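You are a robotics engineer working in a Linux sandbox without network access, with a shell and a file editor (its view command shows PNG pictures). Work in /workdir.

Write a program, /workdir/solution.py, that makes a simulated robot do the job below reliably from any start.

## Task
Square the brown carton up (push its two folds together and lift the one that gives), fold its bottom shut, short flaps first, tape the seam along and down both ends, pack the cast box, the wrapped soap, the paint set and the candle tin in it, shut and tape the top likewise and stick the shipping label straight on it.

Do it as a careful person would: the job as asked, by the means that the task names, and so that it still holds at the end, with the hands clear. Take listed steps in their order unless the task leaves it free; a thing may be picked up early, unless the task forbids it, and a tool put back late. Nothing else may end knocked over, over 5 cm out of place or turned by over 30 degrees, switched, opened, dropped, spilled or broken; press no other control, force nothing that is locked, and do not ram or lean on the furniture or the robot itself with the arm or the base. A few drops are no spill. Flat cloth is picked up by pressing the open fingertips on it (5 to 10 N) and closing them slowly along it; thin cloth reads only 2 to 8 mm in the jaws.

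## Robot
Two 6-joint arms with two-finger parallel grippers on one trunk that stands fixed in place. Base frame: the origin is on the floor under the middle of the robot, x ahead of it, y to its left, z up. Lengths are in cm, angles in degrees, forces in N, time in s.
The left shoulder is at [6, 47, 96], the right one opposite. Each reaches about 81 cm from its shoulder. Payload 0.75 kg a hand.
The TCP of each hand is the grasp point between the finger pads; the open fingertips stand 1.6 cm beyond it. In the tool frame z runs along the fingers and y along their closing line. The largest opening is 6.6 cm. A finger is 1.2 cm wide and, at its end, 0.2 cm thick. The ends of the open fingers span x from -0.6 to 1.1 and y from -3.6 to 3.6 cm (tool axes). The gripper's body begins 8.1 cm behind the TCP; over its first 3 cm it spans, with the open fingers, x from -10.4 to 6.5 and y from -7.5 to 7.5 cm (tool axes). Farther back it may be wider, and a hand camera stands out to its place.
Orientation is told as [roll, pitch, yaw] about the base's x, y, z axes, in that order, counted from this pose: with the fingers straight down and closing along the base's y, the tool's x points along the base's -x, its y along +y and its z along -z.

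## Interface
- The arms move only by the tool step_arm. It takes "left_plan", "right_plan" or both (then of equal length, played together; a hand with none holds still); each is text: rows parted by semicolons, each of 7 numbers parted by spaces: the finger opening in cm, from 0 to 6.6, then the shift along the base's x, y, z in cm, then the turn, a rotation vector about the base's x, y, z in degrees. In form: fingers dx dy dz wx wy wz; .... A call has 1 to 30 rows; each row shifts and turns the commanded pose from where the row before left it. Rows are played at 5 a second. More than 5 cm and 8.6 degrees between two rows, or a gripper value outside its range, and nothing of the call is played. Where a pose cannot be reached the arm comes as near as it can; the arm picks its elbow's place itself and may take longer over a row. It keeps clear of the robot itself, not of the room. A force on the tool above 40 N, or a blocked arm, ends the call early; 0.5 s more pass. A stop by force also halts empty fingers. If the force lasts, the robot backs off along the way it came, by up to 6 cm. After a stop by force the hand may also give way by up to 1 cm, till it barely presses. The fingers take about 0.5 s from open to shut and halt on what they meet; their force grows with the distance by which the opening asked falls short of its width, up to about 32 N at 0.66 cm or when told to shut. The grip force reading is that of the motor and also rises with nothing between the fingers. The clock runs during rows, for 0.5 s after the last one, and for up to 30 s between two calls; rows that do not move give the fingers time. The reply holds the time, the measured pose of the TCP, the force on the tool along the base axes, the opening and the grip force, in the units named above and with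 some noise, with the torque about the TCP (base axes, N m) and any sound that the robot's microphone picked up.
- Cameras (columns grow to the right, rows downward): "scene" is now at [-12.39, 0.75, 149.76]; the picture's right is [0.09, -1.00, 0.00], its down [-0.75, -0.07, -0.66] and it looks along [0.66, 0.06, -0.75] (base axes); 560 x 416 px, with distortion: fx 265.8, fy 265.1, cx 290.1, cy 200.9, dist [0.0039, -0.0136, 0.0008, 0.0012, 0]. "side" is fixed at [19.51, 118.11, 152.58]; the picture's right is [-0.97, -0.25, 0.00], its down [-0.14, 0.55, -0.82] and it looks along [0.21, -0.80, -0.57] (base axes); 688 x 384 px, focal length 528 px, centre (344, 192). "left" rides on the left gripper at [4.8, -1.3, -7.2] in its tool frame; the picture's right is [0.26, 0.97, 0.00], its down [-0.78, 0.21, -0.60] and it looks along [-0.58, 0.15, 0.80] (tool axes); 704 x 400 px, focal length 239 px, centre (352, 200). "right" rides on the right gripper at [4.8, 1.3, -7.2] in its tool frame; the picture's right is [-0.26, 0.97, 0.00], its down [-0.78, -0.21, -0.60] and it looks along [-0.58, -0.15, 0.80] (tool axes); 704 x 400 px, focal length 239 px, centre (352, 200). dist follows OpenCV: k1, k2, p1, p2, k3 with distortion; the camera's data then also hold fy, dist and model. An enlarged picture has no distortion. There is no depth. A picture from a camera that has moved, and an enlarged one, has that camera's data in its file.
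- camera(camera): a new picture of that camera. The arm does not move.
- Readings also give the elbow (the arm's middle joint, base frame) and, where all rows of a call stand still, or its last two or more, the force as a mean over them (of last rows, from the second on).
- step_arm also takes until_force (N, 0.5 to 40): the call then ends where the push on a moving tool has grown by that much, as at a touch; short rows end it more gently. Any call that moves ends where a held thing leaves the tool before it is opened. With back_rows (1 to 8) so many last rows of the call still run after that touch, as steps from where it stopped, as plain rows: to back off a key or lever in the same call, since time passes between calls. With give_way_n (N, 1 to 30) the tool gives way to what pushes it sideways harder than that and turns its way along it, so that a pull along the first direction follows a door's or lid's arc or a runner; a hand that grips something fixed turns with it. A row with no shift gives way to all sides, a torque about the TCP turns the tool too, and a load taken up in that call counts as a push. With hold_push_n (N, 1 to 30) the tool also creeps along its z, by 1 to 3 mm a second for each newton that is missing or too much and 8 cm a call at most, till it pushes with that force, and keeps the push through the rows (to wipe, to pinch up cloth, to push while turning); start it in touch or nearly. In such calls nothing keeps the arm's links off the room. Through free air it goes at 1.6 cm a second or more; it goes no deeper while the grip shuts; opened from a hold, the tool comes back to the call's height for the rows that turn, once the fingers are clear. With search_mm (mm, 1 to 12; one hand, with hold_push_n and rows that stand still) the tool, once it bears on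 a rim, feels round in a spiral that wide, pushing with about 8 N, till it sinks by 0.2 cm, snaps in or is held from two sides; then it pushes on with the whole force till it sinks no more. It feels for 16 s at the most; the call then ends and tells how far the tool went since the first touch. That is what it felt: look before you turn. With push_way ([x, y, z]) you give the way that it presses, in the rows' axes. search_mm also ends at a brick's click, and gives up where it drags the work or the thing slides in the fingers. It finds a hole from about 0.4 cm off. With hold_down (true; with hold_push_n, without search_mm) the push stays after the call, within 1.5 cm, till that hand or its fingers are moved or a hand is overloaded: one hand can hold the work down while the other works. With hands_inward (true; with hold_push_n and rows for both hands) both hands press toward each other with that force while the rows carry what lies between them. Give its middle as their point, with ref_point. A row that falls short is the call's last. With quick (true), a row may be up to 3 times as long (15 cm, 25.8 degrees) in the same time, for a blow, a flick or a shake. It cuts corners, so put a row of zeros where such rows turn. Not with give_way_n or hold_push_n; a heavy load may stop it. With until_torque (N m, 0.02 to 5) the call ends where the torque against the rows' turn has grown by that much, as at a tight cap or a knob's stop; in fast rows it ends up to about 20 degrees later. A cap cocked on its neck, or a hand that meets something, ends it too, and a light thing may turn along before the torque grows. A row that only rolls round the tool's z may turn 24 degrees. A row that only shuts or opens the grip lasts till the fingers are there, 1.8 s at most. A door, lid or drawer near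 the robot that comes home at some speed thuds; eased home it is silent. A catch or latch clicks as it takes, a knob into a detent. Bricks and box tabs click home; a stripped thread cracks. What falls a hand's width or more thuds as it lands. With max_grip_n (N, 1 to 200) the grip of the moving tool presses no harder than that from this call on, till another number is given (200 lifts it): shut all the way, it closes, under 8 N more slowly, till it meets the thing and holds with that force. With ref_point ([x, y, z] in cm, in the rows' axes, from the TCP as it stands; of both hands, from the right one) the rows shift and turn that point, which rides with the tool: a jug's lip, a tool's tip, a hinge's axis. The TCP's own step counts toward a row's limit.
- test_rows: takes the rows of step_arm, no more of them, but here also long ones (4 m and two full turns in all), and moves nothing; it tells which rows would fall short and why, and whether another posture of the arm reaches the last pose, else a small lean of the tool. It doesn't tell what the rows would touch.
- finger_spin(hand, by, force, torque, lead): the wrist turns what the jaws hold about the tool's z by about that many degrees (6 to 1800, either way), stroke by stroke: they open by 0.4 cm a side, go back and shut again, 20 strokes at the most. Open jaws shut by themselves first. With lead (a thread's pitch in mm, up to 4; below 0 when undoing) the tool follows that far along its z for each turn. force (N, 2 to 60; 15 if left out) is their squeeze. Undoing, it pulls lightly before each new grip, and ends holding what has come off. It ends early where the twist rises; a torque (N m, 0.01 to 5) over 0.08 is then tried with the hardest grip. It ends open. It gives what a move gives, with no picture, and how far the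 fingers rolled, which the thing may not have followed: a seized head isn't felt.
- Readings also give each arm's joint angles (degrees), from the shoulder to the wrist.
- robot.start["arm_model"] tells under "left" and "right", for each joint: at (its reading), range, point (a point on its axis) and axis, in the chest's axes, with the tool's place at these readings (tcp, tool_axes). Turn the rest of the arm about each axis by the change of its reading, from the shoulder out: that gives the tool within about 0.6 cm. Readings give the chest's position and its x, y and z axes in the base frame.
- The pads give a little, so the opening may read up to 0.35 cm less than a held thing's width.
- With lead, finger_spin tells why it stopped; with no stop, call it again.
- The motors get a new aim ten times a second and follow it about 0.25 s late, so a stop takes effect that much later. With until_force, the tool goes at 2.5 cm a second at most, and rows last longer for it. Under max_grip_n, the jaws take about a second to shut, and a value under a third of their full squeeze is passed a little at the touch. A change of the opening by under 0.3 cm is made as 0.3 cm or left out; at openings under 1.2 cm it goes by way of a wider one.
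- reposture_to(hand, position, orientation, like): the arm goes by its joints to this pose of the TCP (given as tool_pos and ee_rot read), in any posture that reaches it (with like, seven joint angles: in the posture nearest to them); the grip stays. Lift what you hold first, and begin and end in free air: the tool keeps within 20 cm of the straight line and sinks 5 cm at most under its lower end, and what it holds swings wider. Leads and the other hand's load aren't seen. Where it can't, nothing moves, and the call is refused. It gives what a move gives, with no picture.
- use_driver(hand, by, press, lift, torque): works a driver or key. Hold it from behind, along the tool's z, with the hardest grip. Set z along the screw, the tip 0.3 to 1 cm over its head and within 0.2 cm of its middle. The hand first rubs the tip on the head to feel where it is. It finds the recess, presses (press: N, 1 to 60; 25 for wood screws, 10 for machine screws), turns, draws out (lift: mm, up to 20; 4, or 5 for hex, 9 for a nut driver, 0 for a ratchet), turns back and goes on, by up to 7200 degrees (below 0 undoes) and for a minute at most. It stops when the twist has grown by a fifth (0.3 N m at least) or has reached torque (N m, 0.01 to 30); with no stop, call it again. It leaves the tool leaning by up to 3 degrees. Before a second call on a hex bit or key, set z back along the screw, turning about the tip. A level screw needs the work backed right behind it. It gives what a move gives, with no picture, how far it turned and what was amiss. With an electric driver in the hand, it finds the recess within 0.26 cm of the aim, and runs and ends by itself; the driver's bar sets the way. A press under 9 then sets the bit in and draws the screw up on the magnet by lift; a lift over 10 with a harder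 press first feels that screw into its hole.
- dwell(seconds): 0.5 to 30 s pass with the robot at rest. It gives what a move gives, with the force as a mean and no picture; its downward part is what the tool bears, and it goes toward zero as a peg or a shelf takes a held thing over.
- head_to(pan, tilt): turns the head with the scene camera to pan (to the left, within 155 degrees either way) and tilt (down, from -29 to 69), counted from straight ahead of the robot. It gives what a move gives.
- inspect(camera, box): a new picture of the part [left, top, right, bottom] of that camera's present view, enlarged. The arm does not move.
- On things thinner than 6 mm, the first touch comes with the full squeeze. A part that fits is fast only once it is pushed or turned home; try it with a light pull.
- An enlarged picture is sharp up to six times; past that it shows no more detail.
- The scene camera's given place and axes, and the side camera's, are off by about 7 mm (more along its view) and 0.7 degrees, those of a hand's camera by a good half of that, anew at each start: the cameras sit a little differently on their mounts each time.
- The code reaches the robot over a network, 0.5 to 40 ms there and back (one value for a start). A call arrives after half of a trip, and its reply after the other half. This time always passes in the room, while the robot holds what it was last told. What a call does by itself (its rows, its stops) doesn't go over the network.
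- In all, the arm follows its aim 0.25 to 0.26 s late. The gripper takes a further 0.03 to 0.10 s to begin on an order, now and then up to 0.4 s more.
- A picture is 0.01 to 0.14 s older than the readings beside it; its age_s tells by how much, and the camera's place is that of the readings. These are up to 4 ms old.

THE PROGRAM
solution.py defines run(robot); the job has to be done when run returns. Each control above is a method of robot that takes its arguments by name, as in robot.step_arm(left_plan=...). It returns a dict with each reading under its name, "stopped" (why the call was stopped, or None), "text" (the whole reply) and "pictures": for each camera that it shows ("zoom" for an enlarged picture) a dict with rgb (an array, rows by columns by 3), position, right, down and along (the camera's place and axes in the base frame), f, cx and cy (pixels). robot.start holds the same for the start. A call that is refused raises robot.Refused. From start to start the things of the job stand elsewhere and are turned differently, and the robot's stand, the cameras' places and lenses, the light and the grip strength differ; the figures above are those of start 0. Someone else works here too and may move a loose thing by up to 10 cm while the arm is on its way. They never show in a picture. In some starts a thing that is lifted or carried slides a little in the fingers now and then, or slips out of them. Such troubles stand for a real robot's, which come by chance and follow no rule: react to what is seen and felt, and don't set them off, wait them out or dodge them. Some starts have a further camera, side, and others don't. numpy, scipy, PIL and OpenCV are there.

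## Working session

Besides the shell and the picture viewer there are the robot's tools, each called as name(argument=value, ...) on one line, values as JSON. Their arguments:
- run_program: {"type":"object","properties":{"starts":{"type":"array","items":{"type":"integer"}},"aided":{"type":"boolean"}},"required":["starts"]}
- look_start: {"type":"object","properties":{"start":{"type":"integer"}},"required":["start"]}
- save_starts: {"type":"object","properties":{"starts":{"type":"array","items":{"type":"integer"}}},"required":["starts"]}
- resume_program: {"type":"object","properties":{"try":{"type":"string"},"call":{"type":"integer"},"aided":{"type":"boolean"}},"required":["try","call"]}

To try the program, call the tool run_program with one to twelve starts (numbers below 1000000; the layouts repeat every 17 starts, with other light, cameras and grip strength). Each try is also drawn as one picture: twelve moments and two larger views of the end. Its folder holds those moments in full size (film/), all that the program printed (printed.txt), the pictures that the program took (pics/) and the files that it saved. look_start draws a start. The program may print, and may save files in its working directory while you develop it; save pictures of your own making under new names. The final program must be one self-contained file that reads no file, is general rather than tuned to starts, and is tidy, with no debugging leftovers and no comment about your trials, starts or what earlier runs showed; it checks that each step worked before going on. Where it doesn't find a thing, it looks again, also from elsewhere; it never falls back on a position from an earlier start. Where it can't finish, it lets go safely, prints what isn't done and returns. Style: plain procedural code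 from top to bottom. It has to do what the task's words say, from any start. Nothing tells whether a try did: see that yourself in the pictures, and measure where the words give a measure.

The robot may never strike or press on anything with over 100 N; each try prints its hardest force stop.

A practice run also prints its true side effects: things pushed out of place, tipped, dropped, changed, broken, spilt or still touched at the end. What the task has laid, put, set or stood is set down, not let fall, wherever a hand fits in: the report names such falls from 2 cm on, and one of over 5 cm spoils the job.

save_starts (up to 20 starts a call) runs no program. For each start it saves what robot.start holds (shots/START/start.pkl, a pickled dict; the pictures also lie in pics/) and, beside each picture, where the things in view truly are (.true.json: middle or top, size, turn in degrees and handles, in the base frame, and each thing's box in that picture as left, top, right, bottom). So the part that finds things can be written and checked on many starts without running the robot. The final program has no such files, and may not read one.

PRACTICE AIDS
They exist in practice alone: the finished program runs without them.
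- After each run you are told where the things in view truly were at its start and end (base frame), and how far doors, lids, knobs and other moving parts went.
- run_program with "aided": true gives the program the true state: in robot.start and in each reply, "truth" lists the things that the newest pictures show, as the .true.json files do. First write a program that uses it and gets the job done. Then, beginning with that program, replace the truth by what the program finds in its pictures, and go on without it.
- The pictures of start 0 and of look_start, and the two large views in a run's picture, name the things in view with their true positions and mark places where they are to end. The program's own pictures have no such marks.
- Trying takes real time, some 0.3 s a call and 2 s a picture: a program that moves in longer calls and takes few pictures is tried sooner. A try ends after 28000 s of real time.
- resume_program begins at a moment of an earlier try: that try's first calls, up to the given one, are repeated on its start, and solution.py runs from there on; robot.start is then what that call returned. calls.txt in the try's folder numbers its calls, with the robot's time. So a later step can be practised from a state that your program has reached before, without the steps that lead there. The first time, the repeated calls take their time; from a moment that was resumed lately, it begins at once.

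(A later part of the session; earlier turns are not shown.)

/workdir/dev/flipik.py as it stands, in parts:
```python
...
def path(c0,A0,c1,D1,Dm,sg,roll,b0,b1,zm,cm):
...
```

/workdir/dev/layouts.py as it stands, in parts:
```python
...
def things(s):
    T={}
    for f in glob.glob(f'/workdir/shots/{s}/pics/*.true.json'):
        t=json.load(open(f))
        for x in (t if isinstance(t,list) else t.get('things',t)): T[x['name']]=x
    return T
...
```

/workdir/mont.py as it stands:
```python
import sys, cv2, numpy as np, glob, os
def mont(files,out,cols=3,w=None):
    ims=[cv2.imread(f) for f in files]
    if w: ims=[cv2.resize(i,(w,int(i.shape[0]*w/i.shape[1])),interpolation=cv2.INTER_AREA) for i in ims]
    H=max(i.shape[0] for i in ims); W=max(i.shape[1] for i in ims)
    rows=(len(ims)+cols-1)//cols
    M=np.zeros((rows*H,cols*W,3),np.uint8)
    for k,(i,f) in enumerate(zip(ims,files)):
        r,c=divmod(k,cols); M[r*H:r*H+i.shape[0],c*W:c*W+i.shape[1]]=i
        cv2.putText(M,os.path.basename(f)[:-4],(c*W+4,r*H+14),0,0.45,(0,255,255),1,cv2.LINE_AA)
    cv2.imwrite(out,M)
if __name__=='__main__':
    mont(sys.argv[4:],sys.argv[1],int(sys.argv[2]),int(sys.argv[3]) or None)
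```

run_program(starts=[119,120,121,123,124,125,126,127,128,129,133,134], aided=true)

```text
start 119: the program ran to its end; ended at 35 s after 30 calls; force stops 0; side effects: none; picture: runs/064_start119/film.png
truly, at the start (base frame, cm): brown carton middle [42.9, 10.0, 74.2], turned -78.0 degrees; cast box middle [39.6, 32.7, 75.5], turned -108.0 degrees; brown carton inside top [38.8, 9.1, 81.8], turned -78.0 degrees; wrapped soap middle [47.6, 32.6, 75.3], turned -90.0 degrees; paint set middle [39.2, -26.5, 75.6], turned -86.0 degrees; candle tin middle [38.5, 43.7, 75.8], turned -109.0 degrees; shipping label middle [62.8, 43.6, 81.5], turned -102.0 degrees; brown carton back bottom flap middle [37.5, -6.5, 75.1], turned to 0.0 degrees (shut 90.0, open 0.0); label feeder middle [65.3, 43.1, 77.7], turned -102.0 degrees; brown carton front bottom flap middle [34.4, 8.2, 74.2], turned to 0.0 degrees (shut 90.0, open 0.0); brown carton back wall middle [45.9, -4.7, 75.1], turned to 178.0 degrees (shut 90.0, open 0.0); brown carton left bottom flap middle [34.1, 11.7, 74.8], turned to 0.0 degrees (shut 90.0, open 0.0); brown carton right wall middle [46.7, -8.2, 74.4], turned to 2.0 degrees (shut 90.0, open 0.0); brown carton left wall middle [42.2, 13.4, 74.8], turned to 2.0 degrees (shut 90.0, open 0.0); brown carton left top flap middle [50.3, 15.1, 74.8], turned to 0.0 degrees (shut 90.0, open 0.0); brown carton back top flap middle [54.4, -3.0, 75.1], turned to 0.0 degrees (shut 90.0, open 0.0)
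truly, at the end (base frame, cm): brown carton middle [42.9, 10.0, 74.2], turned -78.0 degrees; cast box middle [39.6, 32.7, 75.5], turned -108.0 degrees; brown carton inside top [38.8, 9.1, 81.8], turned -78.0 degrees; wrapped soap middle [47.6, 32.6, 75.3], turned -90.0 degrees; paint set middle [39.2, -26.5, 75.6], turned -86.0 degrees; candle tin middle [38.5, 43.7, 75.8], turned -109.0 degrees; shipping label middle [62.8, 43.6, 81.5], turned -102.0 degrees; candle jar middle [51.0, -75.5, 77.0], turned -90.0 degrees
truly, parts that move: brown carton back bottom flap turns from 90 (shut) to 0 (open) degrees: 0 at the start, 0 to 0 on the way, 0 at the end; brown carton front bottom flap turns from 90 (shut) to 0 (open) degrees: 0 at the start, 0 to 0 on the way, 0 at the end; brown carton back wall turns from 90 (shut) to 0 (open) degrees: 178 at the start, 178 to 178 on the way, 178 at the end; brown carton left bottom flap turns from 90 (shut) to 0 (open) degrees: 0 at the start, 0 to 0 on the way, 0 at the end; brown carton right wall turns from 90 (shut) to 0 (open) degrees: 2 at the start, 2 to 2 on the way, 2 at the end; brown carton left wall turns from 90 (shut) to 0 (open) degrees: 2 at the start, 2 to 2 on the way, 2 at the end; brown carton left top flap turns from 90 (shut) to 0 (open) degrees: 0 at the start, 0 to 0 on the way, 0 at the end; brown carton back top flap turns from 90 (shut) to 0 (open) degrees: 0 at the start, 0 to 0 on the way, 0 at the end

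start 120: the program ran to its end; ended at 34 s after 30 calls; force stops 0; side effects: none; picture: runs/064_start120/film.png
truly, at the start (base frame, cm): cast box middle [27.0, 10.8, 75.5], turned -88.0 degrees; brown carton inside top [29.1, -14.4, 81.8], turned -61.0 degrees; wrapped soap middle [37.3, 16.9, 75.3], turned 11.0 degrees; paint set middle [26.4, -44.4, 75.6], turned -85.0 degrees; candle tin middle [26.5, 32.8, 75.8], turned 105.0 degrees; shipping label middle [53.3, 16.7, 81.5], turned -76.0 degrees; brown carton left top flap middle [38.2, -5.3, 74.8], turned to 0.0 degrees (shut 90.0, open 0.0); brown carton left bottom flap middle [23.8, -13.3, 74.8], turned to 0.0 degrees (shut 90.0, open 0.0); brown carton left wall middle [31.0, -9.3, 74.8], turned to 2.0 degrees (shut 90.0, open 0.0); brown carton front bottom flap middle [25.2, -16.6, 74.2], turned to 0.0 degrees (shut 90.0, open 0.0); brown carton front top flap middle [40.3, -8.2, 74.2], turned to 0.0 degrees (shut 90.0, open 0.0); label feeder middle [55.8, 17.3, 77.7], turned -76.0 degrees; brown carton back bottom flap middle [32.5, -29.7, 75.1], turned to 0.0 degrees (shut 90.0, open 0.0); brown carton back wall middle [40.0, -25.5, 75.1], turned to 178.0 degrees (shut 90.0, open 0.0); brown carton right bottom flap middle [34.5, -32.6, 74.4], turned to -0.0 degrees (shut 90.0, open 0.0); brown carton right wall middle [41.7, -28.6, 74.4], turned to 2.0 degrees (shut 90.0, open 0.0)
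truly, at the end (base frame, cm): brown carton middle [32.7, -12.4, 74.2], turned -61.0 degrees; cast box middle [27.0, 10.8, 75.5], turned -88.0 degrees; brown carton inside top [29.1, -14.4, 81.8], turned -61.0 degrees; wrapped soap middle [37.3, 16.9, 75.3], turned 11.0 degrees; paint set middle [26.4, -44.4, 75.6], turned -85.0 degrees; candle tin middle [26.5, 32.8, 75.8], turned 105.0 degrees; shipping label middle [53.3, 16.7, 81.5], turned -76.0 degrees; red tape gun middle [48.2, -49.1, 76.9], turned 18.0 degrees; brown carton right bottom flap middle [34.5, -32.6, 74.4], turned to -0.0 degrees (shut 90.0, open 0.0); brown carton back bottom flap middle [32.5, -29.7, 75.1], turned to 0.0 degrees (shut 90.0, open 0.0); brown carton right wall middle [41.7, -28.6, 74.4], turned to 2.0 degrees (shut 90.0, open 0.0)
truly, parts that move: brown carton left top flap turns from 90 (shut) to 0 (open) degrees: 0 at the start, 0 to 0 on the way, 0 at the end; brown carton left bottom flap turns from 90 (shut) to 0 (open) degrees: 0 at the start, 0 to 0 on the way, 0 at the end; brown carton left wall turns from 90 (shut) to 0 (open) degrees: 2 at the start, 2 to 2 on the way, 2 at the end; brown carton front bottom flap turns from 90 (shut) to 0 (open) degrees: 0 at the start, 0 to 0 on the way, 0 at the end; brown carton front top flap turns from 90 (shut) to 0 (open) degrees: 0 at the start, 0 to 0 on the way, 0 at the end; brown carton back bottom flap turns from 90 (shut) to 0 (open) degrees: 0 at the start, 0 to 0 on the way, 0 at the end; brown carton back wall turns from 90 (shut) to 0 (open) degrees: 178 at the start, 178 to 178 on the way, 178 at the end; brown carton right bottom flap turns from 90 (shut) to 0 (open) degrees: -0 at the start, -0 to -0 on the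 way, -0 at the end

start 121: the program ran to its end; ended at 35 s after 30 calls; force stops 0; side effects: none; picture: runs/064_start121/film.png
truly, at the start (base frame, cm): brown carton middle [36.4, 4.0, 74.2], turned -102.0 degrees; cast box middle [34.3, 25.6, 75.5], turned 50.0 degrees; brown carton inside top [32.3, 4.8, 81.8], turned -102.0 degrees; wrapped soap middle [29.3, 37.9, 75.3], turned -9.0 degrees; paint set middle [22.9, -32.3, 75.6], turned -76.0 degrees; candle tin middle [47.3, 42.6, 75.8], turned 169.0 degrees; shipping label middle [51.3, 21.5, 81.5], turned -95.0 degrees; brown carton front bottom flap middle [28.0, 5.8, 74.2], turned to 0.0 degrees (shut 90.0, open 0.0); brown carton left bottom flap middle [29.1, 9.1, 74.8], turned to 0.0 degrees (shut 90.0, open 0.0); brown carton back bottom flap middle [24.8, -8.9, 75.1], turned to 0.0 degrees (shut 90.0, open 0.0); label feeder middle [53.9, 21.3, 77.7], turned -95.0 degrees; brown carton left wall middle [37.2, 7.4, 74.8], turned to 2.0 degrees (shut 90.0, open 0.0); brown carton back wall middle [33.2, -10.7, 75.1], turned to 178.0 degrees (shut 90.0, open 0.0); brown carton left top flap middle [45.2, 5.6, 74.8], turned to 0.0 degrees (shut 90.0, open 0.0); brown carton front top flap middle [44.8, 2.1, 74.2], turned to 0.0 degrees (shut 90.0, open 0.0); brown carton back top flap middle [41.7, -12.5, 75.1], turned to 0.0 degrees (shut 90.0, open 0.0)
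truly, at the end (base frame, cm): brown carton middle [36.4, 4.0, 74.2], turned -102.0 degrees; cast box middle [34.3, 25.6, 75.5], turned 50.0 degrees; brown carton inside top [32.3, 4.8, 81.8], turned -102.0 degrees; wrapped soap middle [29.3, 37.9, 75.3], turned -9.0 degrees; paint set middle [22.9, -32.3, 75.6], turned -76.0 degrees; candle tin middle [47.3, 42.6, 75.8], turned 169.0 degrees; shipping label middle [51.3, 21.5, 81.5], turned -95.0 degrees; red tape gun middle [42.1, -38.9, 76.9], turned 43.0 degrees; candle jar middle [36.0, -85.5, 77.0], turned -90.0 degrees
truly, parts that move: brown carton front bottom flap turns from 90 (shut) to 0 (open) degrees: 0 at the start, 0 to 0 on the way, 0 at the end; brown carton left bottom flap turns from 90 (shut) to 0 (open) degrees: 0 at the start, 0 to 0 on the way, 0 at the end; brown carton back bottom flap turns from 90 (shut) to 0 (open) degrees: 0 at the start, 0 to 0 on the way, 0 at the end; brown carton left wall turns from 90 (shut) to 0 (open) degrees: 2 at the start, 2 to 2 on the way, 2 at the end; brown carton back wall turns from 90 (shut) to 0 (open) degrees: 178 at the start, 178 to 178 on the way, 178 at the end; brown carton left top flap turns from 90 (shut) to 0 (open) degrees: 0 at the start, 0 to 0 on the way, 0 at the end; brown carton front top flap turns from 90 (shut) to 0 (open) degrees: 0 at the start, 0 to 0 on the way, 0 at the end; brown carton back top flap turns from 90 (shut) to 0 (open) degrees: 0 at the start, 0 to 0 on the way, 0 at the end

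start 123: the program ran to its end; ended at 35 s after 30 calls; force stops 0; side effects: none; picture: runs/064_start123/film.png
truly, at the start (base frame, cm): brown carton middle [40.8, 8.0, 74.2], turned -90.0 degrees; cast box middle [24.0, 23.3, 75.5], turned 106.0 degrees; brown carton inside top [36.5, 7.9, 81.8], turned -90.0 degrees; wrapped soap middle [35.8, 27.4, 75.3], turned 7.0 degrees; paint set middle [23.6, -24.6, 75.6], turned -79.0 degrees; candle tin middle [38.9, 36.7, 75.8], turned 101.0 degrees; shipping label middle [52.5, 25.1, 81.5], turned -91.0 degrees; label feeder middle [55.1, 25.0, 77.7], turned -91.0 degrees; brown carton back bottom flap middle [32.2, -7.1, 75.1], turned to 0.0 degrees (shut 90.0, open 0.0); brown carton left wall middle [40.7, 11.5, 74.8], turned to 2.0 degrees (shut 90.0, open 0.0); brown carton left top flap middle [49.0, 11.5, 74.8], turned to 0.0 degrees (shut 90.0, open 0.0); brown carton back wall middle [40.9, -7.0, 75.1], turned to 178.0 degrees (shut 90.0, open 0.0); brown carton left bottom flap middle [32.5, 11.4, 74.8], turned to 0.0 degrees (shut 90.0, open 0.0); brown carton front bottom flap middle [32.1, 7.9, 74.2], turned to 0.0 degrees (shut 90.0, open 0.0); brown carton front top flap middle [49.4, 8.0, 74.2], turned to 0.0 degrees (shut 90.0, open 0.0); brown carton back top flap middle [49.5, -7.0, 75.1], turned to 0.0 degrees (shut 90.0, open 0.0)
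truly, at the end (base frame, cm): brown carton middle [40.8, 8.0, 74.2], turned -90.0 degrees; cast box middle [24.0, 23.3, 75.5], turned 106.0 degrees; brown carton inside top [36.5, 7.9, 81.8], turned -90.0 degrees; wrapped soap middle [35.8, 27.4, 75.3], turned 7.0 degrees; paint set middle [23.6, -24.6, 75.6], turned -79.0 degrees; candle tin middle [38.9, 36.7, 75.8], turned 101.0 degrees; shipping label middle [52.5, 25.1, 81.5], turned -91.0 degrees; candle jar middle [36.0, -80.5, 77.0], turned -90.0 degrees; candle jar middle [45.5, -80.5, 77.0], turned -90.0 degrees; red tape gun middle [42.9, -31.3, 76.9], turned 36.0 degrees
truly, parts that move: brown carton back bottom flap turns from 90 (shut) to 0 (open) degrees: 0 at the start, 0 to 0 on the way, 0 at the end; brown carton left wall turns from 90 (shut) to 0 (open) degrees: 2 at the start, 2 to 2 on the way, 2 at the end; brown carton left top flap turns from 90 (shut) to 0 (open) degrees: 0 at the start, 0 to 0 on the way, 0 at the end; brown carton back wall turns from 90 (shut) to 0 (open) degrees: 178 at the start, 178 to 178 on the way, 178 at the end; brown carton left bottom flap turns from 90 (shut) to 0 (open) degrees: 0 at the start, 0 to 0 on the way, 0 at the end; brown carton front bottom flap turns from 90 (shut) to 0 (open) degrees: 0 at the start, 0 to 0 on the way, 0 at the end; brown carton front top flap turns from 90 (shut) to 0 (open) degrees: 0 at the start, 0 to 0 on the way, 0 at the end; brown carton back top flap turns from 90 (shut) to 0 (open) degrees: 0 at the start, 0 to 0 on the way, 0 at the end

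start 124: the program ran to its end; ended at 35 s after 30 calls; force stops 0; side effects: none; picture: runs/064_start124/film.png
truly, at the start (base frame, cm): cast box middle [25.5, 17.5, 75.5], turned -88.0 degrees; brown carton inside top [31.3, -2.5, 81.8], turned -90.0 degrees; wrapped soap middle [36.0, 25.9, 75.3], turned 129.0 degrees; paint set middle [24.5, -37.0, 75.6], turned -88.0 degrees; candle tin middle [30.4, 36.7, 75.8], turned 179.0 degrees; shipping label middle [47.5, 23.0, 81.5], turned -90.0 degrees; label feeder middle [50.1, 23.0, 77.7], turned -90.0 degrees; brown carton back wall middle [35.5, -17.5, 75.1], turned to 178.0 degrees (shut 90.0, open 0.0); brown carton back bottom flap middle [26.9, -17.5, 75.1], turned to 0.0 degrees (shut 90.0, open 0.0); brown carton left wall middle [35.5, 1.0, 74.8], turned to 2.0 degrees (shut 90.0, open 0.0); brown carton back top flap middle [44.1, -17.5, 75.1], turned to 0.0 degrees (shut 90.0, open 0.0); brown carton front bottom flap middle [26.9, -2.5, 74.2], turned to 0.0 degrees (shut 90.0, open 0.0); brown carton left bottom flap middle [27.3, 1.0, 74.8], turned to 0.0 degrees (shut 90.0, open 0.0); brown carton front top flap middle [44.1, -2.5, 74.2], turned to 0.0 degrees (shut 90.0, open 0.0); brown carton left top flap middle [43.7, 1.0, 74.8], turned to 0.0 degrees (shut 90.0, open 0.0); red tape gun middle [42.9, -44.4, 76.9], turned 32.0 degrees
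truly, at the end (base frame, cm): brown carton middle [35.5, -2.5, 74.2], turned -90.0 degrees; cast box middle [25.5, 17.5, 75.5], turned -88.0 degrees; brown carton inside top [31.3, -2.5, 81.8], turned -90.0 degrees; wrapped soap middle [36.0, 25.9, 75.3], turned 129.0 degrees; paint set middle [24.5, -37.0, 75.6], turned -88.0 degrees; candle tin middle [30.4, 36.7, 75.8], turned 179.0 degrees; shipping label middle [47.5, 23.0, 81.5], turned -90.0 degrees; red tape gun middle [42.9, -44.4, 76.9], turned 32.0 degrees
truly, parts that move: brown carton back wall turns from 90 (shut) to 0 (open) degrees: 178 at the start, 178 to 178 on the way, 178 at the end; brown carton back bottom flap turns from 90 (shut) to 0 (open) degrees: 0 at the start, 0 to 0 on the way, 0 at the end; brown carton left wall turns from 90 (shut) to 0 (open) degrees: 2 at the start, 2 to 2 on the way, 2 at the end; brown carton back top flap turns from 90 (shut) to 0 (open) degrees: 0 at the start, 0 to 0 on the way, 0 at the end; brown carton front bottom flap turns from 90 (shut) to 0 (open) degrees: 0 at the start, 0 to 0 on the way, 0 at the end; brown carton left bottom flap turns from 90 (shut) to 0 (open) degrees: 0 at the start, 0 to 0 on the way, 0 at the end; brown carton front top flap turns from 90 (shut) to 0 (open) degrees: 0 at the start, 0 to 0 on the way, 0 at the end; brown carton left top flap turns from 90 (shut) to 0 (open) degrees: 0 at the start, 0 to 0 on the way, 0 at the end

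start 125: the program ran to its end; ended at 34 s after 30 calls; force stops 0; side effects: none; picture: runs/064_start125/film.png
truly, at the start (base frame, cm): brown carton middle [35.5, -2.5, 74.2], turned -90.0 degrees; cast box middle [30.8, 13.7, 75.5], turned 31.0 degrees; brown carton inside top [31.3, -2.5, 81.8], turned -90.0 degrees; wrapped soap middle [27.8, 37.5, 75.3], turned 164.0 degrees; paint set middle [24.5, -37.0, 75.6], turned -88.0 degrees; candle tin middle [42.7, 35.5, 75.8], turned -21.0 degrees; shipping label middle [47.5, 23.0, 81.5], turned -90.0 degrees; label feeder middle [50.1, 23.0, 77.7], turned -90.0 degrees; brown carton left wall middle [35.5, 1.0, 74.8], turned to 2.0 degrees (shut 90.0, open 0.0); brown carton left bottom flap middle [27.3, 1.0, 74.8], turned to 0.0 degrees (shut 90.0, open 0.0); brown carton front bottom flap middle [26.9, -2.5, 74.2], turned to 0.0 degrees (shut 90.0, open 0.0); brown carton left top flap middle [43.7, 1.0, 74.8], turned to 0.0 degrees (shut 90.0, open 0.0); brown carton back wall middle [35.5, -17.5, 75.1], turned to 178.0 degrees (shut 90.0, open 0.0); brown carton front top flap middle [44.1, -2.5, 74.2], turned to 0.0 degrees (shut 90.0, open 0.0); brown carton back bottom flap middle [26.9, -17.5, 75.1], turned to 0.0 degrees (shut 90.0, open 0.0); brown carton back top flap middle [44.1, -17.5, 75.1], turned to 0.0 degrees (shut 90.0, open 0.0)
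truly, at the end (base frame, cm): brown carton middle [35.5, -2.5, 74.2], turned -90.0 degrees; cast box middle [30.8, 13.7, 75.5], turned 31.0 degrees; brown carton inside top [31.3, -2.5, 81.8], turned -90.0 degrees; wrapped soap middle [27.8, 37.5, 75.3], turned 164.0 degrees; paint set middle [24.5, -37.0, 75.6], turned -88.0 degrees; candle tin middle [42.7, 35.5, 75.8], turned -21.0 degrees; shipping label middle [47.5, 23.0, 81.5], turned -90.0 degrees; red tape gun middle [42.9, -44.4, 76.9], turned 32.0 degrees
truly, parts that move: brown carton left wall turns from 90 (shut) to 0 (open) degrees: 2 at the start, 2 to 2 on the way, 2 at the end; brown carton left bottom flap turns from 90 (shut) to 0 (open) degrees: 0 at the start, 0 to 0 on the way, 0 at the end; brown carton front bottom flap turns from 90 (shut) to 0 (open) degrees: 0 at the start, 0 to 0 on the way, 0 at the end; brown carton left top flap turns from 90 (shut) to 0 (open) degrees: 0 at the start, 0 to 0 on the way, 0 at the end; brown carton back wall turns from 90 (shut) to 0 (open) degrees: 178 at the start, 178 to 178 on the way, 178 at the end; brown carton front top flap turns from 90 (shut) to 0 (open) degrees: 0 at the start, 0 to 0 on the way, 0 at the end; brown carton back bottom flap turns from 90 (shut) to 0 (open) degrees: 0 at the start, 0 to 0 on the way, 0 at the end; brown carton back top flap turns from 90 (shut) to 0 (open) degrees: 0 at the start, 0 to 0 on the way, 0 at the end

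start 126: the program ran to its end; ended at 34 s after 30 calls; force stops 0; side effects: none; picture: runs/064_start126/film.png
truly, at the start (base frame, cm): cast box middle [25.9, 20.0, 75.5], turned -113.0 degrees; brown carton inside top [27.6, -5.2, 81.8], turned -94.0 degrees; wrapped soap middle [37.6, 21.9, 75.3], turned 90.0 degrees; paint set middle [29.0, -36.6, 75.6], turned -65.0 degrees; candle tin middle [28.1, 34.4, 75.8], turned 0.0 degrees; shipping label middle [51.4, 22.3, 81.5], turned -62.0 degrees; label feeder middle [53.7, 23.5, 77.7], turned -62.0 degrees; brown carton left wall middle [32.0, -2.0, 74.8], turned to 2.0 degrees (shut 90.0, open 0.0); brown carton left top flap middle [40.3, -2.5, 74.8], turned to 0.0 degrees (shut 90.0, open 0.0); brown carton front top flap middle [40.4, -6.0, 74.2], turned to 0.0 degrees (shut 90.0, open 0.0); brown carton left bottom flap middle [23.8, -1.4, 74.8], turned to 0.0 degrees (shut 90.0, open 0.0); brown carton front bottom flap middle [23.2, -4.9, 74.2], turned to 0.0 degrees (shut 90.0, open 0.0); brown carton back wall middle [30.8, -20.4, 75.1], turned to 178.0 degrees (shut 90.0, open 0.0); brown carton back top flap middle [39.5, -21.0, 75.1], turned to 0.0 degrees (shut 90.0, open 0.0); brown carton back bottom flap middle [22.2, -19.9, 75.1], turned to 0.0 degrees (shut 90.0, open 0.0); leaflet middle [75.0, -0.7, 87.3], turned -92.0 degrees
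truly, at the end (base frame, cm): brown carton middle [31.8, -5.5, 74.2], turned -94.0 degrees; cast box middle [25.9, 20.0, 75.5], turned -113.0 degrees; brown carton inside top [27.6, -5.2, 81.8], turned -94.0 degrees; wrapped soap middle [37.6, 21.9, 75.3], turned 90.0 degrees; paint set middle [29.0, -36.6, 75.6], turned -65.0 degrees; candle tin middle [28.1, 34.4, 75.8], turned 0.0 degrees; shipping label middle [51.4, 22.3, 81.5], turned -62.0 degrees; red tape gun middle [53.4, -45.9, 76.9], turned 14.0 degrees
truly, parts that move: brown carton left wall turns from 90 (shut) to 0 (open) degrees: 2 at the start, 2 to 2 on the way, 2 at the end; brown carton left top flap turns from 90 (shut) to 0 (open) degrees: 0 at the start, 0 to 0 on the way, 0 at the end; brown carton front top flap turns from 90 (shut) to 0 (open) degrees: 0 at the start, 0 to 0 on the way, 0 at the end; brown carton left bottom flap turns from 90 (shut) to 0 (open) degrees: 0 at the start, 0 to 0 on the way, 0 at the end; brown carton front bottom flap turns from 90 (shut) to 0 (open) degrees: 0 at the start, 0 to 0 on the way, 0 at the end; brown carton back wall turns from 90 (shut) to 0 (open) degrees: 178 at the start, 178 to 178 on the way, 178 at the end; brown carton back top flap turns from 90 (shut) to 0 (open) degrees: 0 at the start, 0 to 0 on the way, 0 at the end; brown carton back bottom flap turns from 90 (shut) to 0 (open) degrees: 0 at the start, 0 to 0 on the way, 0 at the end

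start 127: the program ran to its end; ended at 35 s after 30 calls; force stops 0; side effects: none; picture: runs/064_start127/film.png
truly, at the start (base frame, cm): brown carton middle [36.1, -4.5, 74.2], turned -97.0 degrees; cast box middle [26.2, 30.7, 75.5], turned 5.0 degrees; brown carton inside top [31.9, -3.9, 81.8], turned -97.0 degrees; wrapped soap middle [27.6, 15.6, 75.3], turned 50.0 degrees; paint set middle [25.7, -41.7, 75.6], turned -109.0 degrees; candle tin middle [48.7, 37.8, 75.8], turned 21.0 degrees; shipping label middle [49.4, 21.4, 81.5], turned -120.0 degrees; label feeder middle [51.6, 20.1, 77.7], turned -120.0 degrees; brown carton back wall middle [34.2, -19.3, 75.1], turned to 178.0 degrees (shut 90.0, open 0.0); brown carton back bottom flap middle [25.7, -18.2, 75.1], turned to 0.0 degrees (shut 90.0, open 0.0); brown carton back top flap middle [42.8, -20.4, 75.1], turned to 0.0 degrees (shut 90.0, open 0.0); brown carton left wall middle [36.6, -1.0, 74.8], turned to 2.0 degrees (shut 90.0, open 0.0); brown carton front bottom flap middle [27.6, -3.4, 74.2], turned to 0.0 degrees (shut 90.0, open 0.0); brown carton left bottom flap middle [28.4, 0.1, 74.8], turned to 0.0 degrees (shut 90.0, open 0.0); brown carton front top flap middle [44.7, -5.6, 74.2], turned to 0.0 degrees (shut 90.0, open 0.0); brown carton left top flap middle [44.7, -2.0, 74.8], turned to 0.0 degrees (shut 90.0, open 0.0)
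truly, at the end (base frame, cm): brown carton middle [36.1, -4.5, 74.2], turned -97.0 degrees; cast box middle [26.2, 30.7, 75.5], turned 5.0 degrees; brown carton inside top [31.9, -3.9, 81.8], turned -97.0 degrees; wrapped soap middle [27.6, 15.6, 75.3], turned 50.0 degrees; paint set middle [25.7, -41.7, 75.6], turned -109.0 degrees; candle tin middle [48.7, 37.8, 75.8], turned 21.0 degrees; shipping label middle [49.4, 21.4, 81.5], turned -120.0 degrees; red tape gun middle [46.1, -42.5, 76.9], turned 56.0 degrees
truly, parts that move: brown carton back wall turns from 90 (shut) to 0 (open) degrees: 178 at the start, 178 to 178 on the way, 178 at the end; brown carton back bottom flap turns from 90 (shut) to 0 (open) degrees: 0 at the start, 0 to 0 on the way, 0 at the end; brown carton back top flap turns from 90 (shut) to 0 (open) degrees: 0 at the start, 0 to 0 on the way, 0 at the end; brown carton left wall turns from 90 (shut) to 0 (open) degrees: 2 at the start, 2 to 2 on the way, 2 at the end; brown carton front bottom flap turns from 90 (shut) to 0 (open) degrees: 0 at the start, 0 to 0 on the way, 0 at the end; brown carton left bottom flap turns from 90 (shut) to 0 (open) degrees: 0 at the start, 0 to 0 on the way, 0 at the end; brown carton front top flap turns from 90 (shut) to 0 (open) degrees: 0 at the start, 0 to 0 on the way, 0 at the end; brown carton left top flap turns from 90 (shut) to 0 (open) degrees: 0 at the start, 0 to 0 on the way, 0 at the end

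start 128: the program ran to its end; ended at 33 s after 30 calls; force stops 0; side effects: none; picture: runs/064_start128/film.png
truly, at the start (base frame, cm): brown carton middle [32.2, -0.5, 74.2], turned -78.0 degrees; cast box middle [23.1, 18.2, 75.5], turned -88.0 degrees; brown carton inside top [28.1, -1.4, 81.8], turned -78.0 degrees; wrapped soap middle [42.0, 16.7, 75.3], turned 92.0 degrees; paint set middle [23.8, -37.0, 75.6], turned -84.0 degrees; candle tin middle [28.8, 30.3, 75.8], turned 69.0 degrees; shipping label middle [53.0, 25.3, 81.5], turned -118.0 degrees; brown carton back wall middle [35.5, -15.1, 75.1], turned to 178.0 degrees (shut 90.0, open 0.0); brown carton back bottom flap middle [27.0, -17.0, 75.1], turned to 0.0 degrees (shut 90.0, open 0.0); brown carton back top flap middle [43.9, -13.3, 75.1], turned to 0.0 degrees (shut 90.0, open 0.0); brown carton front bottom flap middle [23.8, -2.4, 74.2], turned to 0.0 degrees (shut 90.0, open 0.0); brown carton left wall middle [31.5, 2.9, 74.8], turned to 2.0 degrees (shut 90.0, open 0.0); brown carton left bottom flap middle [23.4, 1.1, 74.8], turned to 0.0 degrees (shut 90.0, open 0.0); brown carton front top flap middle [40.7, 1.4, 74.2], turned to 0.0 degrees (shut 90.0, open 0.0); label feeder middle [55.3, 24.1, 77.7], turned -118.0 degrees; brown carton left top flap middle [39.5, 4.7, 74.8], turned to 0.0 degrees (shut 90.0, open 0.0)
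truly, at the end (base frame, cm): brown carton middle [32.2, -0.5, 74.2], turned -78.0 degrees; cast box middle [23.1, 18.2, 75.5], turned -88.0 degrees; brown carton inside top [28.1, -1.4, 81.8], turned -78.0 degrees; wrapped soap middle [42.0, 16.7, 75.3], turned 92.0 degrees; paint set middle [23.8, -37.0, 75.6], turned -84.0 degrees; candle tin middle [28.8, 30.3, 75.8], turned 69.0 degrees; shipping label middle [53.0, 25.3, 81.5], turned -118.0 degrees; red tape gun middle [45.1, -47.7, 76.9], turned 37.0 degrees
truly, parts that move: brown carton back wall turns from 90 (shut) to 0 (open) degrees: 178 at the start, 178 to 178 on the way, 178 at the end; brown carton back bottom flap turns from 90 (shut) to 0 (open) degrees: 0 at the start, 0 to 0 on the way, 0 at the end; brown carton back top flap turns from 90 (shut) to 0 (open) degrees: 0 at the start, 0 to 0 on the way, 0 at the end; brown carton front bottom flap turns from 90 (shut) to 0 (open) degrees: 0 at the start, 0 to 0 on the way, 0 at the end; brown carton left wall turns from 90 (shut) to 0 (open) degrees: 2 at the start, 2 to 2 on the way, 2 at the end; brown carton left bottom flap turns from 90 (shut) to 0 (open) degrees: 0 at the start, 0 to 0 on the way, 0 at the end; brown carton front top flap turns from 90 (shut) to 0 (open) degrees: 0 at the start, 0 to 0 on the way, 0 at the end; brown carton left top flap turns from 90 (shut) to 0 (open) degrees: 0 at the start, 0 to 0 on the way, 0 at the end

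start 129: the program ran to its end; ended at 34 s after 30 calls; force stops 0; side effects: none; picture: runs/064_start129/film.png
truly, at the start (base frame, cm): cast box middle [30.4, 16.9, 75.5], turned -149.0 degrees; brown carton inside top [25.1, -18.1, 81.8], turned -68.0 degrees; wrapped soap middle [34.8, 6.1, 75.3], turned 45.0 degrees; paint set middle [22.0, -46.4, 75.6], turned -85.0 degrees; candle tin middle [38.5, 31.1, 75.8], turned 73.0 degrees; shipping label middle [49.3, 10.4, 81.5], turned -72.0 degrees; label feeder middle [51.8, 11.2, 77.7], turned -72.0 degrees; brown carton left top flap middle [35.3, -10.1, 74.8], turned to 0.0 degrees (shut 90.0, open 0.0); brown carton front top flap middle [37.0, -13.2, 74.2], turned to 0.0 degrees (shut 90.0, open 0.0); brown carton left wall middle [27.7, -13.3, 74.8], turned to 2.0 degrees (shut 90.0, open 0.0); brown carton back wall middle [34.7, -30.4, 75.1], turned to 178.0 degrees (shut 90.0, open 0.0); brown carton back top flap middle [42.7, -27.1, 75.1], turned to 0.0 degrees (shut 90.0, open 0.0); brown carton back bottom flap middle [26.7, -33.6, 75.1], turned to 0.0 degrees (shut 90.0, open 0.0); brown carton front bottom flap middle [21.0, -19.8, 74.2], turned to 0.0 degrees (shut 90.0, open 0.0); brown carton left bottom flap middle [20.0, -16.4, 74.8], turned to 0.0 degrees (shut 90.0, open 0.0); leaflet middle [69.1, -23.7, 87.3], turned -94.0 degrees
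truly, at the end (base frame, cm): brown carton middle [29.0, -16.5, 74.2], turned -68.0 degrees; cast box middle [30.4, 16.9, 75.5], turned -149.0 degrees; brown carton inside top [25.1, -18.1, 81.8], turned -68.0 degrees; wrapped soap middle [34.8, 6.1, 75.3], turned 45.0 degrees; paint set middle [22.0, -46.4, 75.6], turned -85.0 degrees; candle tin middle [38.5, 31.1, 75.8], turned 73.0 degrees; shipping label middle [49.3, 10.4, 81.5], turned -72.0 degrees; red tape gun middle [45.9, -56.7, 76.9], turned 14.0 degrees; brown carton right bottom flap middle [28.4, -36.7, 74.4], turned to -0.0 degrees (shut 90.0, open 0.0); brown carton back bottom flap middle [26.7, -33.6, 75.1], turned to 0.0 degrees (shut 90.0, open 0.0); brown carton back wall middle [34.7, -30.4, 75.1], turned to 178.0 degrees (shut 90.0, open 0.0); brown carton back top flap middle [42.7, -27.1, 75.1], turned to 0.0 degrees (shut 90.0, open 0.0)
truly, parts that move: brown carton left top flap turns from 90 (shut) to 0 (open) degrees: 0 at the start, 0 to 0 on the way, 0 at the end; brown carton front top flap turns from 90 (shut) to 0 (open) degrees: 0 at the start, 0 to 0 on the way, 0 at the end; brown carton left wall turns from 90 (shut) to 0 (open) degrees: 2 at the start, 2 to 2 on the way, 2 at the end; brown carton back wall turns from 90 (shut) to 0 (open) degrees: 178 at the start, 178 to 178 on the way, 178 at the end; brown carton back top flap turns from 90 (shut) to 0 (open) degrees: 0 at the start, 0 to 0 on the way, 0 at the end; brown carton back bottom flap turns from 90 (shut) to 0 (open) degrees: 0 at the start, 0 to 0 on the way, 0 at the end; brown carton front bottom flap turns from 90 (shut) to 0 (open) degrees: 0 at the start, 0 to 0 on the way, 0 at the end; brown carton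 left bottom flap turns from 90 (shut) to 0 (open) degrees: 0 at the start, 0 to 0 on the way, 0 at the end

start 133: the program ran to its end; ended at 34 s after 30 calls; force stops 0; side effects: none; picture: runs/064_start133/film.png
truly, at the start (base frame, cm): brown carton middle [31.1, 1.4, 74.2], turned -89.0 degrees; cast box middle [39.6, 28.5, 75.5], turned 8.0 degrees; brown carton inside top [26.9, 1.4, 81.8], turned -89.0 degrees; wrapped soap middle [36.6, 18.1, 75.3], turned -6.0 degrees; paint set middle [22.7, -34.1, 75.6], turned -77.0 degrees; candle tin middle [26.5, 24.0, 75.8], turned -77.0 degrees; shipping label middle [52.4, 29.4, 81.5], turned -103.0 degrees; brown carton back wall middle [31.2, -13.6, 75.1], turned to 178.0 degrees (shut 90.0, open 0.0); brown carton back bottom flap middle [22.6, -13.7, 75.1], turned to 0.0 degrees (shut 90.0, open 0.0); brown carton left wall middle [31.0, 4.9, 74.8], turned to 2.0 degrees (shut 90.0, open 0.0); brown carton front bottom flap middle [22.4, 1.3, 74.2], turned to 0.0 degrees (shut 90.0, open 0.0); brown carton left bottom flap middle [22.8, 4.8, 74.8], turned to 0.0 degrees (shut 90.0, open 0.0); brown carton back top flap middle [39.9, -13.5, 75.1], turned to 0.0 degrees (shut 90.0, open 0.0); brown carton front top flap middle [39.7, 1.5, 74.2], turned to 0.0 degrees (shut 90.0, open 0.0); label feeder middle [54.9, 28.8, 77.7], turned -103.0 degrees; brown carton left top flap middle [39.3, 5.0, 74.8], turned to 0.0 degrees (shut 90.0, open 0.0)
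truly, at the end (base frame, cm): brown carton middle [31.1, 1.4, 74.2], turned -89.0 degrees; cast box middle [39.6, 28.5, 75.5], turned 8.0 degrees; brown carton inside top [26.9, 1.4, 81.8], turned -89.0 degrees; wrapped soap middle [36.6, 18.1, 75.3], turned -6.0 degrees; paint set middle [22.7, -34.1, 75.6], turned -77.0 degrees; candle tin middle [26.5, 24.0, 75.8], turned -77.0 degrees; shipping label middle [52.4, 29.4, 81.5], turned -103.0 degrees; red tape gun middle [44.4, -42.0, 76.9], turned 28.0 degrees; candle jar middle [36.0, -85.5, 77.0], turned -90.0 degrees
truly, parts that move: brown carton back wall turns from 90 (shut) to 0 (open) degrees: 178 at the start, 178 to 178 on the way, 178 at the end; brown carton back bottom flap turns from 90 (shut) to 0 (open) degrees: 0 at the start, 0 to 0 on the way, 0 at the end; brown carton left wall turns from 90 (shut) to 0 (open) degrees: 2 at the start, 2 to 2 on the way, 2 at the end; brown carton front bottom flap turns from 90 (shut) to 0 (open) degrees: 0 at the start, 0 to 0 on the way, 0 at the end; brown carton left bottom flap turns from 90 (shut) to 0 (open) degrees: 0 at the start, 0 to 0 on the way, 0 at the end; brown carton back top flap turns from 90 (shut) to 0 (open) degrees: 0 at the start, 0 to 0 on the way, 0 at the end; brown carton front top flap turns from 90 (shut) to 0 (open) degrees: 0 at the start, 0 to 0 on the way, 0 at the end; brown carton left top flap turns from 90 (shut) to 0 (open) degrees: 0 at the start, 0 to 0 on the way, 0 at the end

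start 134: the program ran to its end; ended at 35 s after 30 calls; force stops 0; side effects: none; picture: runs/064_start134/film.png
truly, at the start (base frame, cm): brown carton middle [35.5, -12.5, 74.2], turned -90.0 degrees; cast box middle [25.5, 7.5, 75.5], turned -88.0 degrees; brown carton inside top [31.3, -12.5, 81.8], turned -90.0 degrees; wrapped soap middle [37.5, 7.0, 75.3], turned 151.0 degrees; paint set middle [24.5, -47.0, 75.6], turned -88.0 degrees; candle tin middle [36.1, 21.9, 75.8], turned 41.0 degrees; shipping label middle [47.5, 13.0, 81.5], turned -90.0 degrees; label feeder middle [50.1, 13.0, 77.7], turned -90.0 degrees; brown carton back wall middle [35.5, -27.5, 75.1], turned to 178.0 degrees (shut 90.0, open 0.0); brown carton left wall middle [35.5, -9.0, 74.8], turned to 2.0 degrees (shut 90.0, open 0.0); brown carton back top flap middle [44.1, -27.5, 75.1], turned to 0.0 degrees (shut 90.0, open 0.0); brown carton back bottom flap middle [26.9, -27.5, 75.1], turned to 0.0 degrees (shut 90.0, open 0.0); brown carton left bottom flap middle [27.3, -9.0, 74.8], turned to 0.0 degrees (shut 90.0, open 0.0); brown carton left top flap middle [43.7, -9.0, 74.8], turned to 0.0 degrees (shut 90.0, open 0.0); brown carton front top flap middle [44.1, -12.5, 74.2], turned to 0.0 degrees (shut 90.0, open 0.0); brown carton front bottom flap middle [26.9, -12.5, 74.2], turned to 0.0 degrees (shut 90.0, open 0.0)
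truly, at the end (base frame, cm): brown carton middle [35.5, -12.5, 74.2], turned -90.0 degrees; cast box middle [25.5, 7.5, 75.5], turned -88.0 degrees; brown carton inside top [31.3, -12.5, 81.8], turned -90.0 degrees; wrapped soap middle [37.5, 7.0, 75.3], turned 151.0 degrees; paint set middle [24.5, -47.0, 75.6], turned -88.0 degrees; candle tin middle [36.1, 21.9, 75.8], turned 41.0 degrees; shipping label middle [47.5, 13.0, 81.5], turned -90.0 degrees; red tape gun middle [42.9, -54.4, 76.9], turned 32.0 degrees; brown carton right bottom flap middle [27.3, -31.0, 74.4], turned to -0.0 degrees (shut 90.0, open 0.0); brown carton right wall middle [35.5, -31.0, 74.4], turned to 2.0 degrees (shut 90.0, open 0.0); brown carton back bottom flap middle [26.9, -27.5, 75.1], turned to 0.0 degrees (shut 90.0, open 0.0); brown carton back wall middle [35.5, -27.5, 75.1], turned to 178.0 degrees (shut 90.0, open 0.0)
truly, parts that move: brown carton back wall turns from 90 (shut) to 0 (open) degrees: 178 at the start, 178 to 178 on the way, 178 at the end; brown carton left wall turns from 90 (shut) to 0 (open) degrees: 2 at the start, 2 to 2 on the way, 2 at the end; brown carton back top flap turns from 90 (shut) to 0 (open) degrees: 0 at the start, 0 to 0 on the way, 0 at the end; brown carton back bottom flap turns from 90 (shut) to 0 (open) degrees: 0 at the start, 0 to 0 on the way, 0 at the end; brown carton left bottom flap turns from 90 (shut) to 0 (open) degrees: 0 at the start, 0 to 0 on the way, 0 at the end; brown carton left top flap turns from 90 (shut) to 0 (open) degrees: 0 at the start, 0 to 0 on the way, 0 at the end; brown carton front top flap turns from 90 (shut) to 0 (open) degrees: 0 at the start, 0 to 0 on the way, 0 at the end; brown carton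 front bottom flap turns from 90 (shut) to 0 (open) degrees: 0 at the start, 0 to 0 on the way, 0 at the end
```

```bash
cd /workdir && for d in runs/064_*; do echo -n "${d: -3} "; grep -h " cal \[" $d/log.txt; grep -h "FAILED\|!" $d/log.txt; done; grep -h END runs/064_*/log.txt | cut -c1-30 | head -3; python3 mont.py v/a.png 6 320 $(for d in runs/064_*; do ls $d/my/*survey*.png | head -2; done); python3 - <<'E'
import sys; sys.path.insert(0,'/workdir/dev')
from layouts import things
for s in range(17):
    t=things(s); print(s,{k[:7]:(v['centre'][:2],v['yaw']) for k,v in t.items() if k in('leaflet','red tape gun','label feeder','brown carton')})
E
```

```text
119  26 cal [-0.88 -0.04 -0.16 -0.41 -0.36 -0.32 -1.27 -0.09  0.24  3.02  1.19  1.24 -1.01 -0.18  0.18  2.27  1.46 -0.39] miss 0.06 [0.37 0.37 0.44 0.64]
120  26 cal [ 1.72  0.63 -1.35  1.02 -0.02  0.    0.55  0.06  0.1  -2.95  0.53 -0.51 -0.31 -0.23  0.2   2.3  -1.19  4.94] miss 0.06 [0.1  0.15 0.22 0.5 ]
121  26 cal [-0.67 -0.22  0.3   0.11 -0.37 -0.09 -0.79 -0.23 -0.18  0.85  1.35  0.81  1.51 -0.1  -0.33 -2.82 -1.02 -1.89] miss 0.05 [0.11 0.11 0.12 0.17]
123  26 cal [ 1.29 -0.57 -0.92 -0.1   0.15  0.27  1.69  0.24 -0.01 -4.05 -0.9  -2.82  0.64  0.08 -0.15 -1.52 -0.09 -0.26] miss 0.05 [0.32 0.33 0.45 0.57]
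124  26 cal [ 0.29 -0.31  0.29 -0.03 -0.18  0.28 -0.32 -0.19  0.23 -0.21 -1.17 -0.61 -0.37 -0.18  0.22  1.48 -1.53  0.28] miss 0.05 [0.17 0.22 0.31 0.4 ]
125  26 cal [-0.01 -0.25 -1.32 -0.54  0.54 -0.29  0.09  0.02 -0.13  0.24 -0.38  0.31  0.4  -0.35  0.1  -1.67  0.55 -2.35] miss 0.05 [0.12 0.13 0.14 0.15]
126  26 cal [-1.   -0.85  0.35 -0.12 -0.65  0.81 -0.66 -0.16  0.32  0.18  0.67 -3.55  1.26  0.09 -0.11 -1.74 -1.65 -1.56] miss 0.03 [0.06 0.06 0.07 0.07]
127  26 cal [-1.45 -0.27 -0.36  0.83 -0.43  0.5   0.39 -0.46  0.05 -2.13  2.66  2.5   1.53 -0.49 -0.19 -2.94  1.94 -4.6 ] miss 0.06 [0.21 0.26 0.36 0.39]
128  26 cal [-0.36 -0.73 -0.32  0.29  0.3  -0.03 -0.59  0.03  0.33  1.12  1.09 -2.07 -0.97  0.08 -0.03  2.72  1.2  -2.4 ] miss 0.04 [0.07 0.07 0.08 0.11]
129  26 cal [-1.03  0.42 -0.11  0.21 -0.11 -0.51  0.62  0.08 -0.63  0.37 -0.11 -2.43  0.2  -0.15  0.31 -2.29  2.05  1.92] miss 0.04 [0.08 0.09 0.1  0.1 ]
133  26 cal [-0.16  0.55 -0.82 -0.28 -0.21  0.06 -1.68 -0.18  0.72  3.75 -0.37 -0.22 -0.86 -0.12 -0.01  2.13 -0.58  0.66] miss 0.1 [0.33 0.38 0.53 0.73]
134  26 cal [-0.9   0.65 -0.   -0.47 -0.49 -0.58 -0.08  0.19 -0.39  0.38 -0.2   2.62  0.66  0.05 -0.18 -1.86 -0.46 -1.14] miss 0.04 [0.1  0.29 0.34 1.82]
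 30 == END t=35 wall=49  | [42
 30 == END t=34 wall=69 kbf=0 
 30 == END t=35 wall=69  | [36
0 {'brown c': ([42.9, 10.0], -78.0), 'label f': ([65.3, 43.1], -102.0)}
1 {'brown c': ([32.7, -12.4], -61.0), 'red tap': ([48.2, -49.1], 18.0)}
2 {'brown c': ([36.4, 4.0], -102.0)}
3 {'brown c': ([39.5, -15.3], -64.0), 'label f': ([42.8, 9.5], -126.0)}
4 {'brown c': ([40.8, 7.9], -90.0), 'label f': ([55.1, 25.0], -91.0)}
5 {'label f': ([50.1, 23.0], -90.0)}
6 {'brown c': ([35.5, -2.5], -90.0), 'label f': ([50.1, 23.0], -90.0)}
7 {'brown c': ([31.8, -5.5], -94.0), 'label f': ([53.7, 23.5], -62.0), 'red tap': ([53.3, -45.9], 14.0)}
8 {'brown c': ([36.1, -4.5], -97.0), 'label f': ([51.6, 20.1], -120.0)}
9 {'brown c': ([32.2, -0.5], -78.0), 'label f': ([55.3, 24.1], -118.0)}
10 {'brown c': ([29.0, -16.5], -68.0)}
11 {'brown c': ([36.7, 6.3], -86.0), 'label f': ([57.6, 30.4], -72.0)}
12 {'brown c': ([35.4, -4.7], -70.0), 'label f': ([40.2, 32.3], -91.0)}
13 {'brown c': ([35.5, -2.5], -90.0), 'label f': ([50.1, 23.0], -90.0)}
14 {'brown c': ([31.1, 1.4], -89.0), 'label f': ([54.9, 28.8], -103.0)}
15 {'brown c': ([35.5, -12.5], -90.0), 'label f': ([50.1, 13.0], -90.0)}
16 {'brown c': ([35.8, 2.5], -64.0)}
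```

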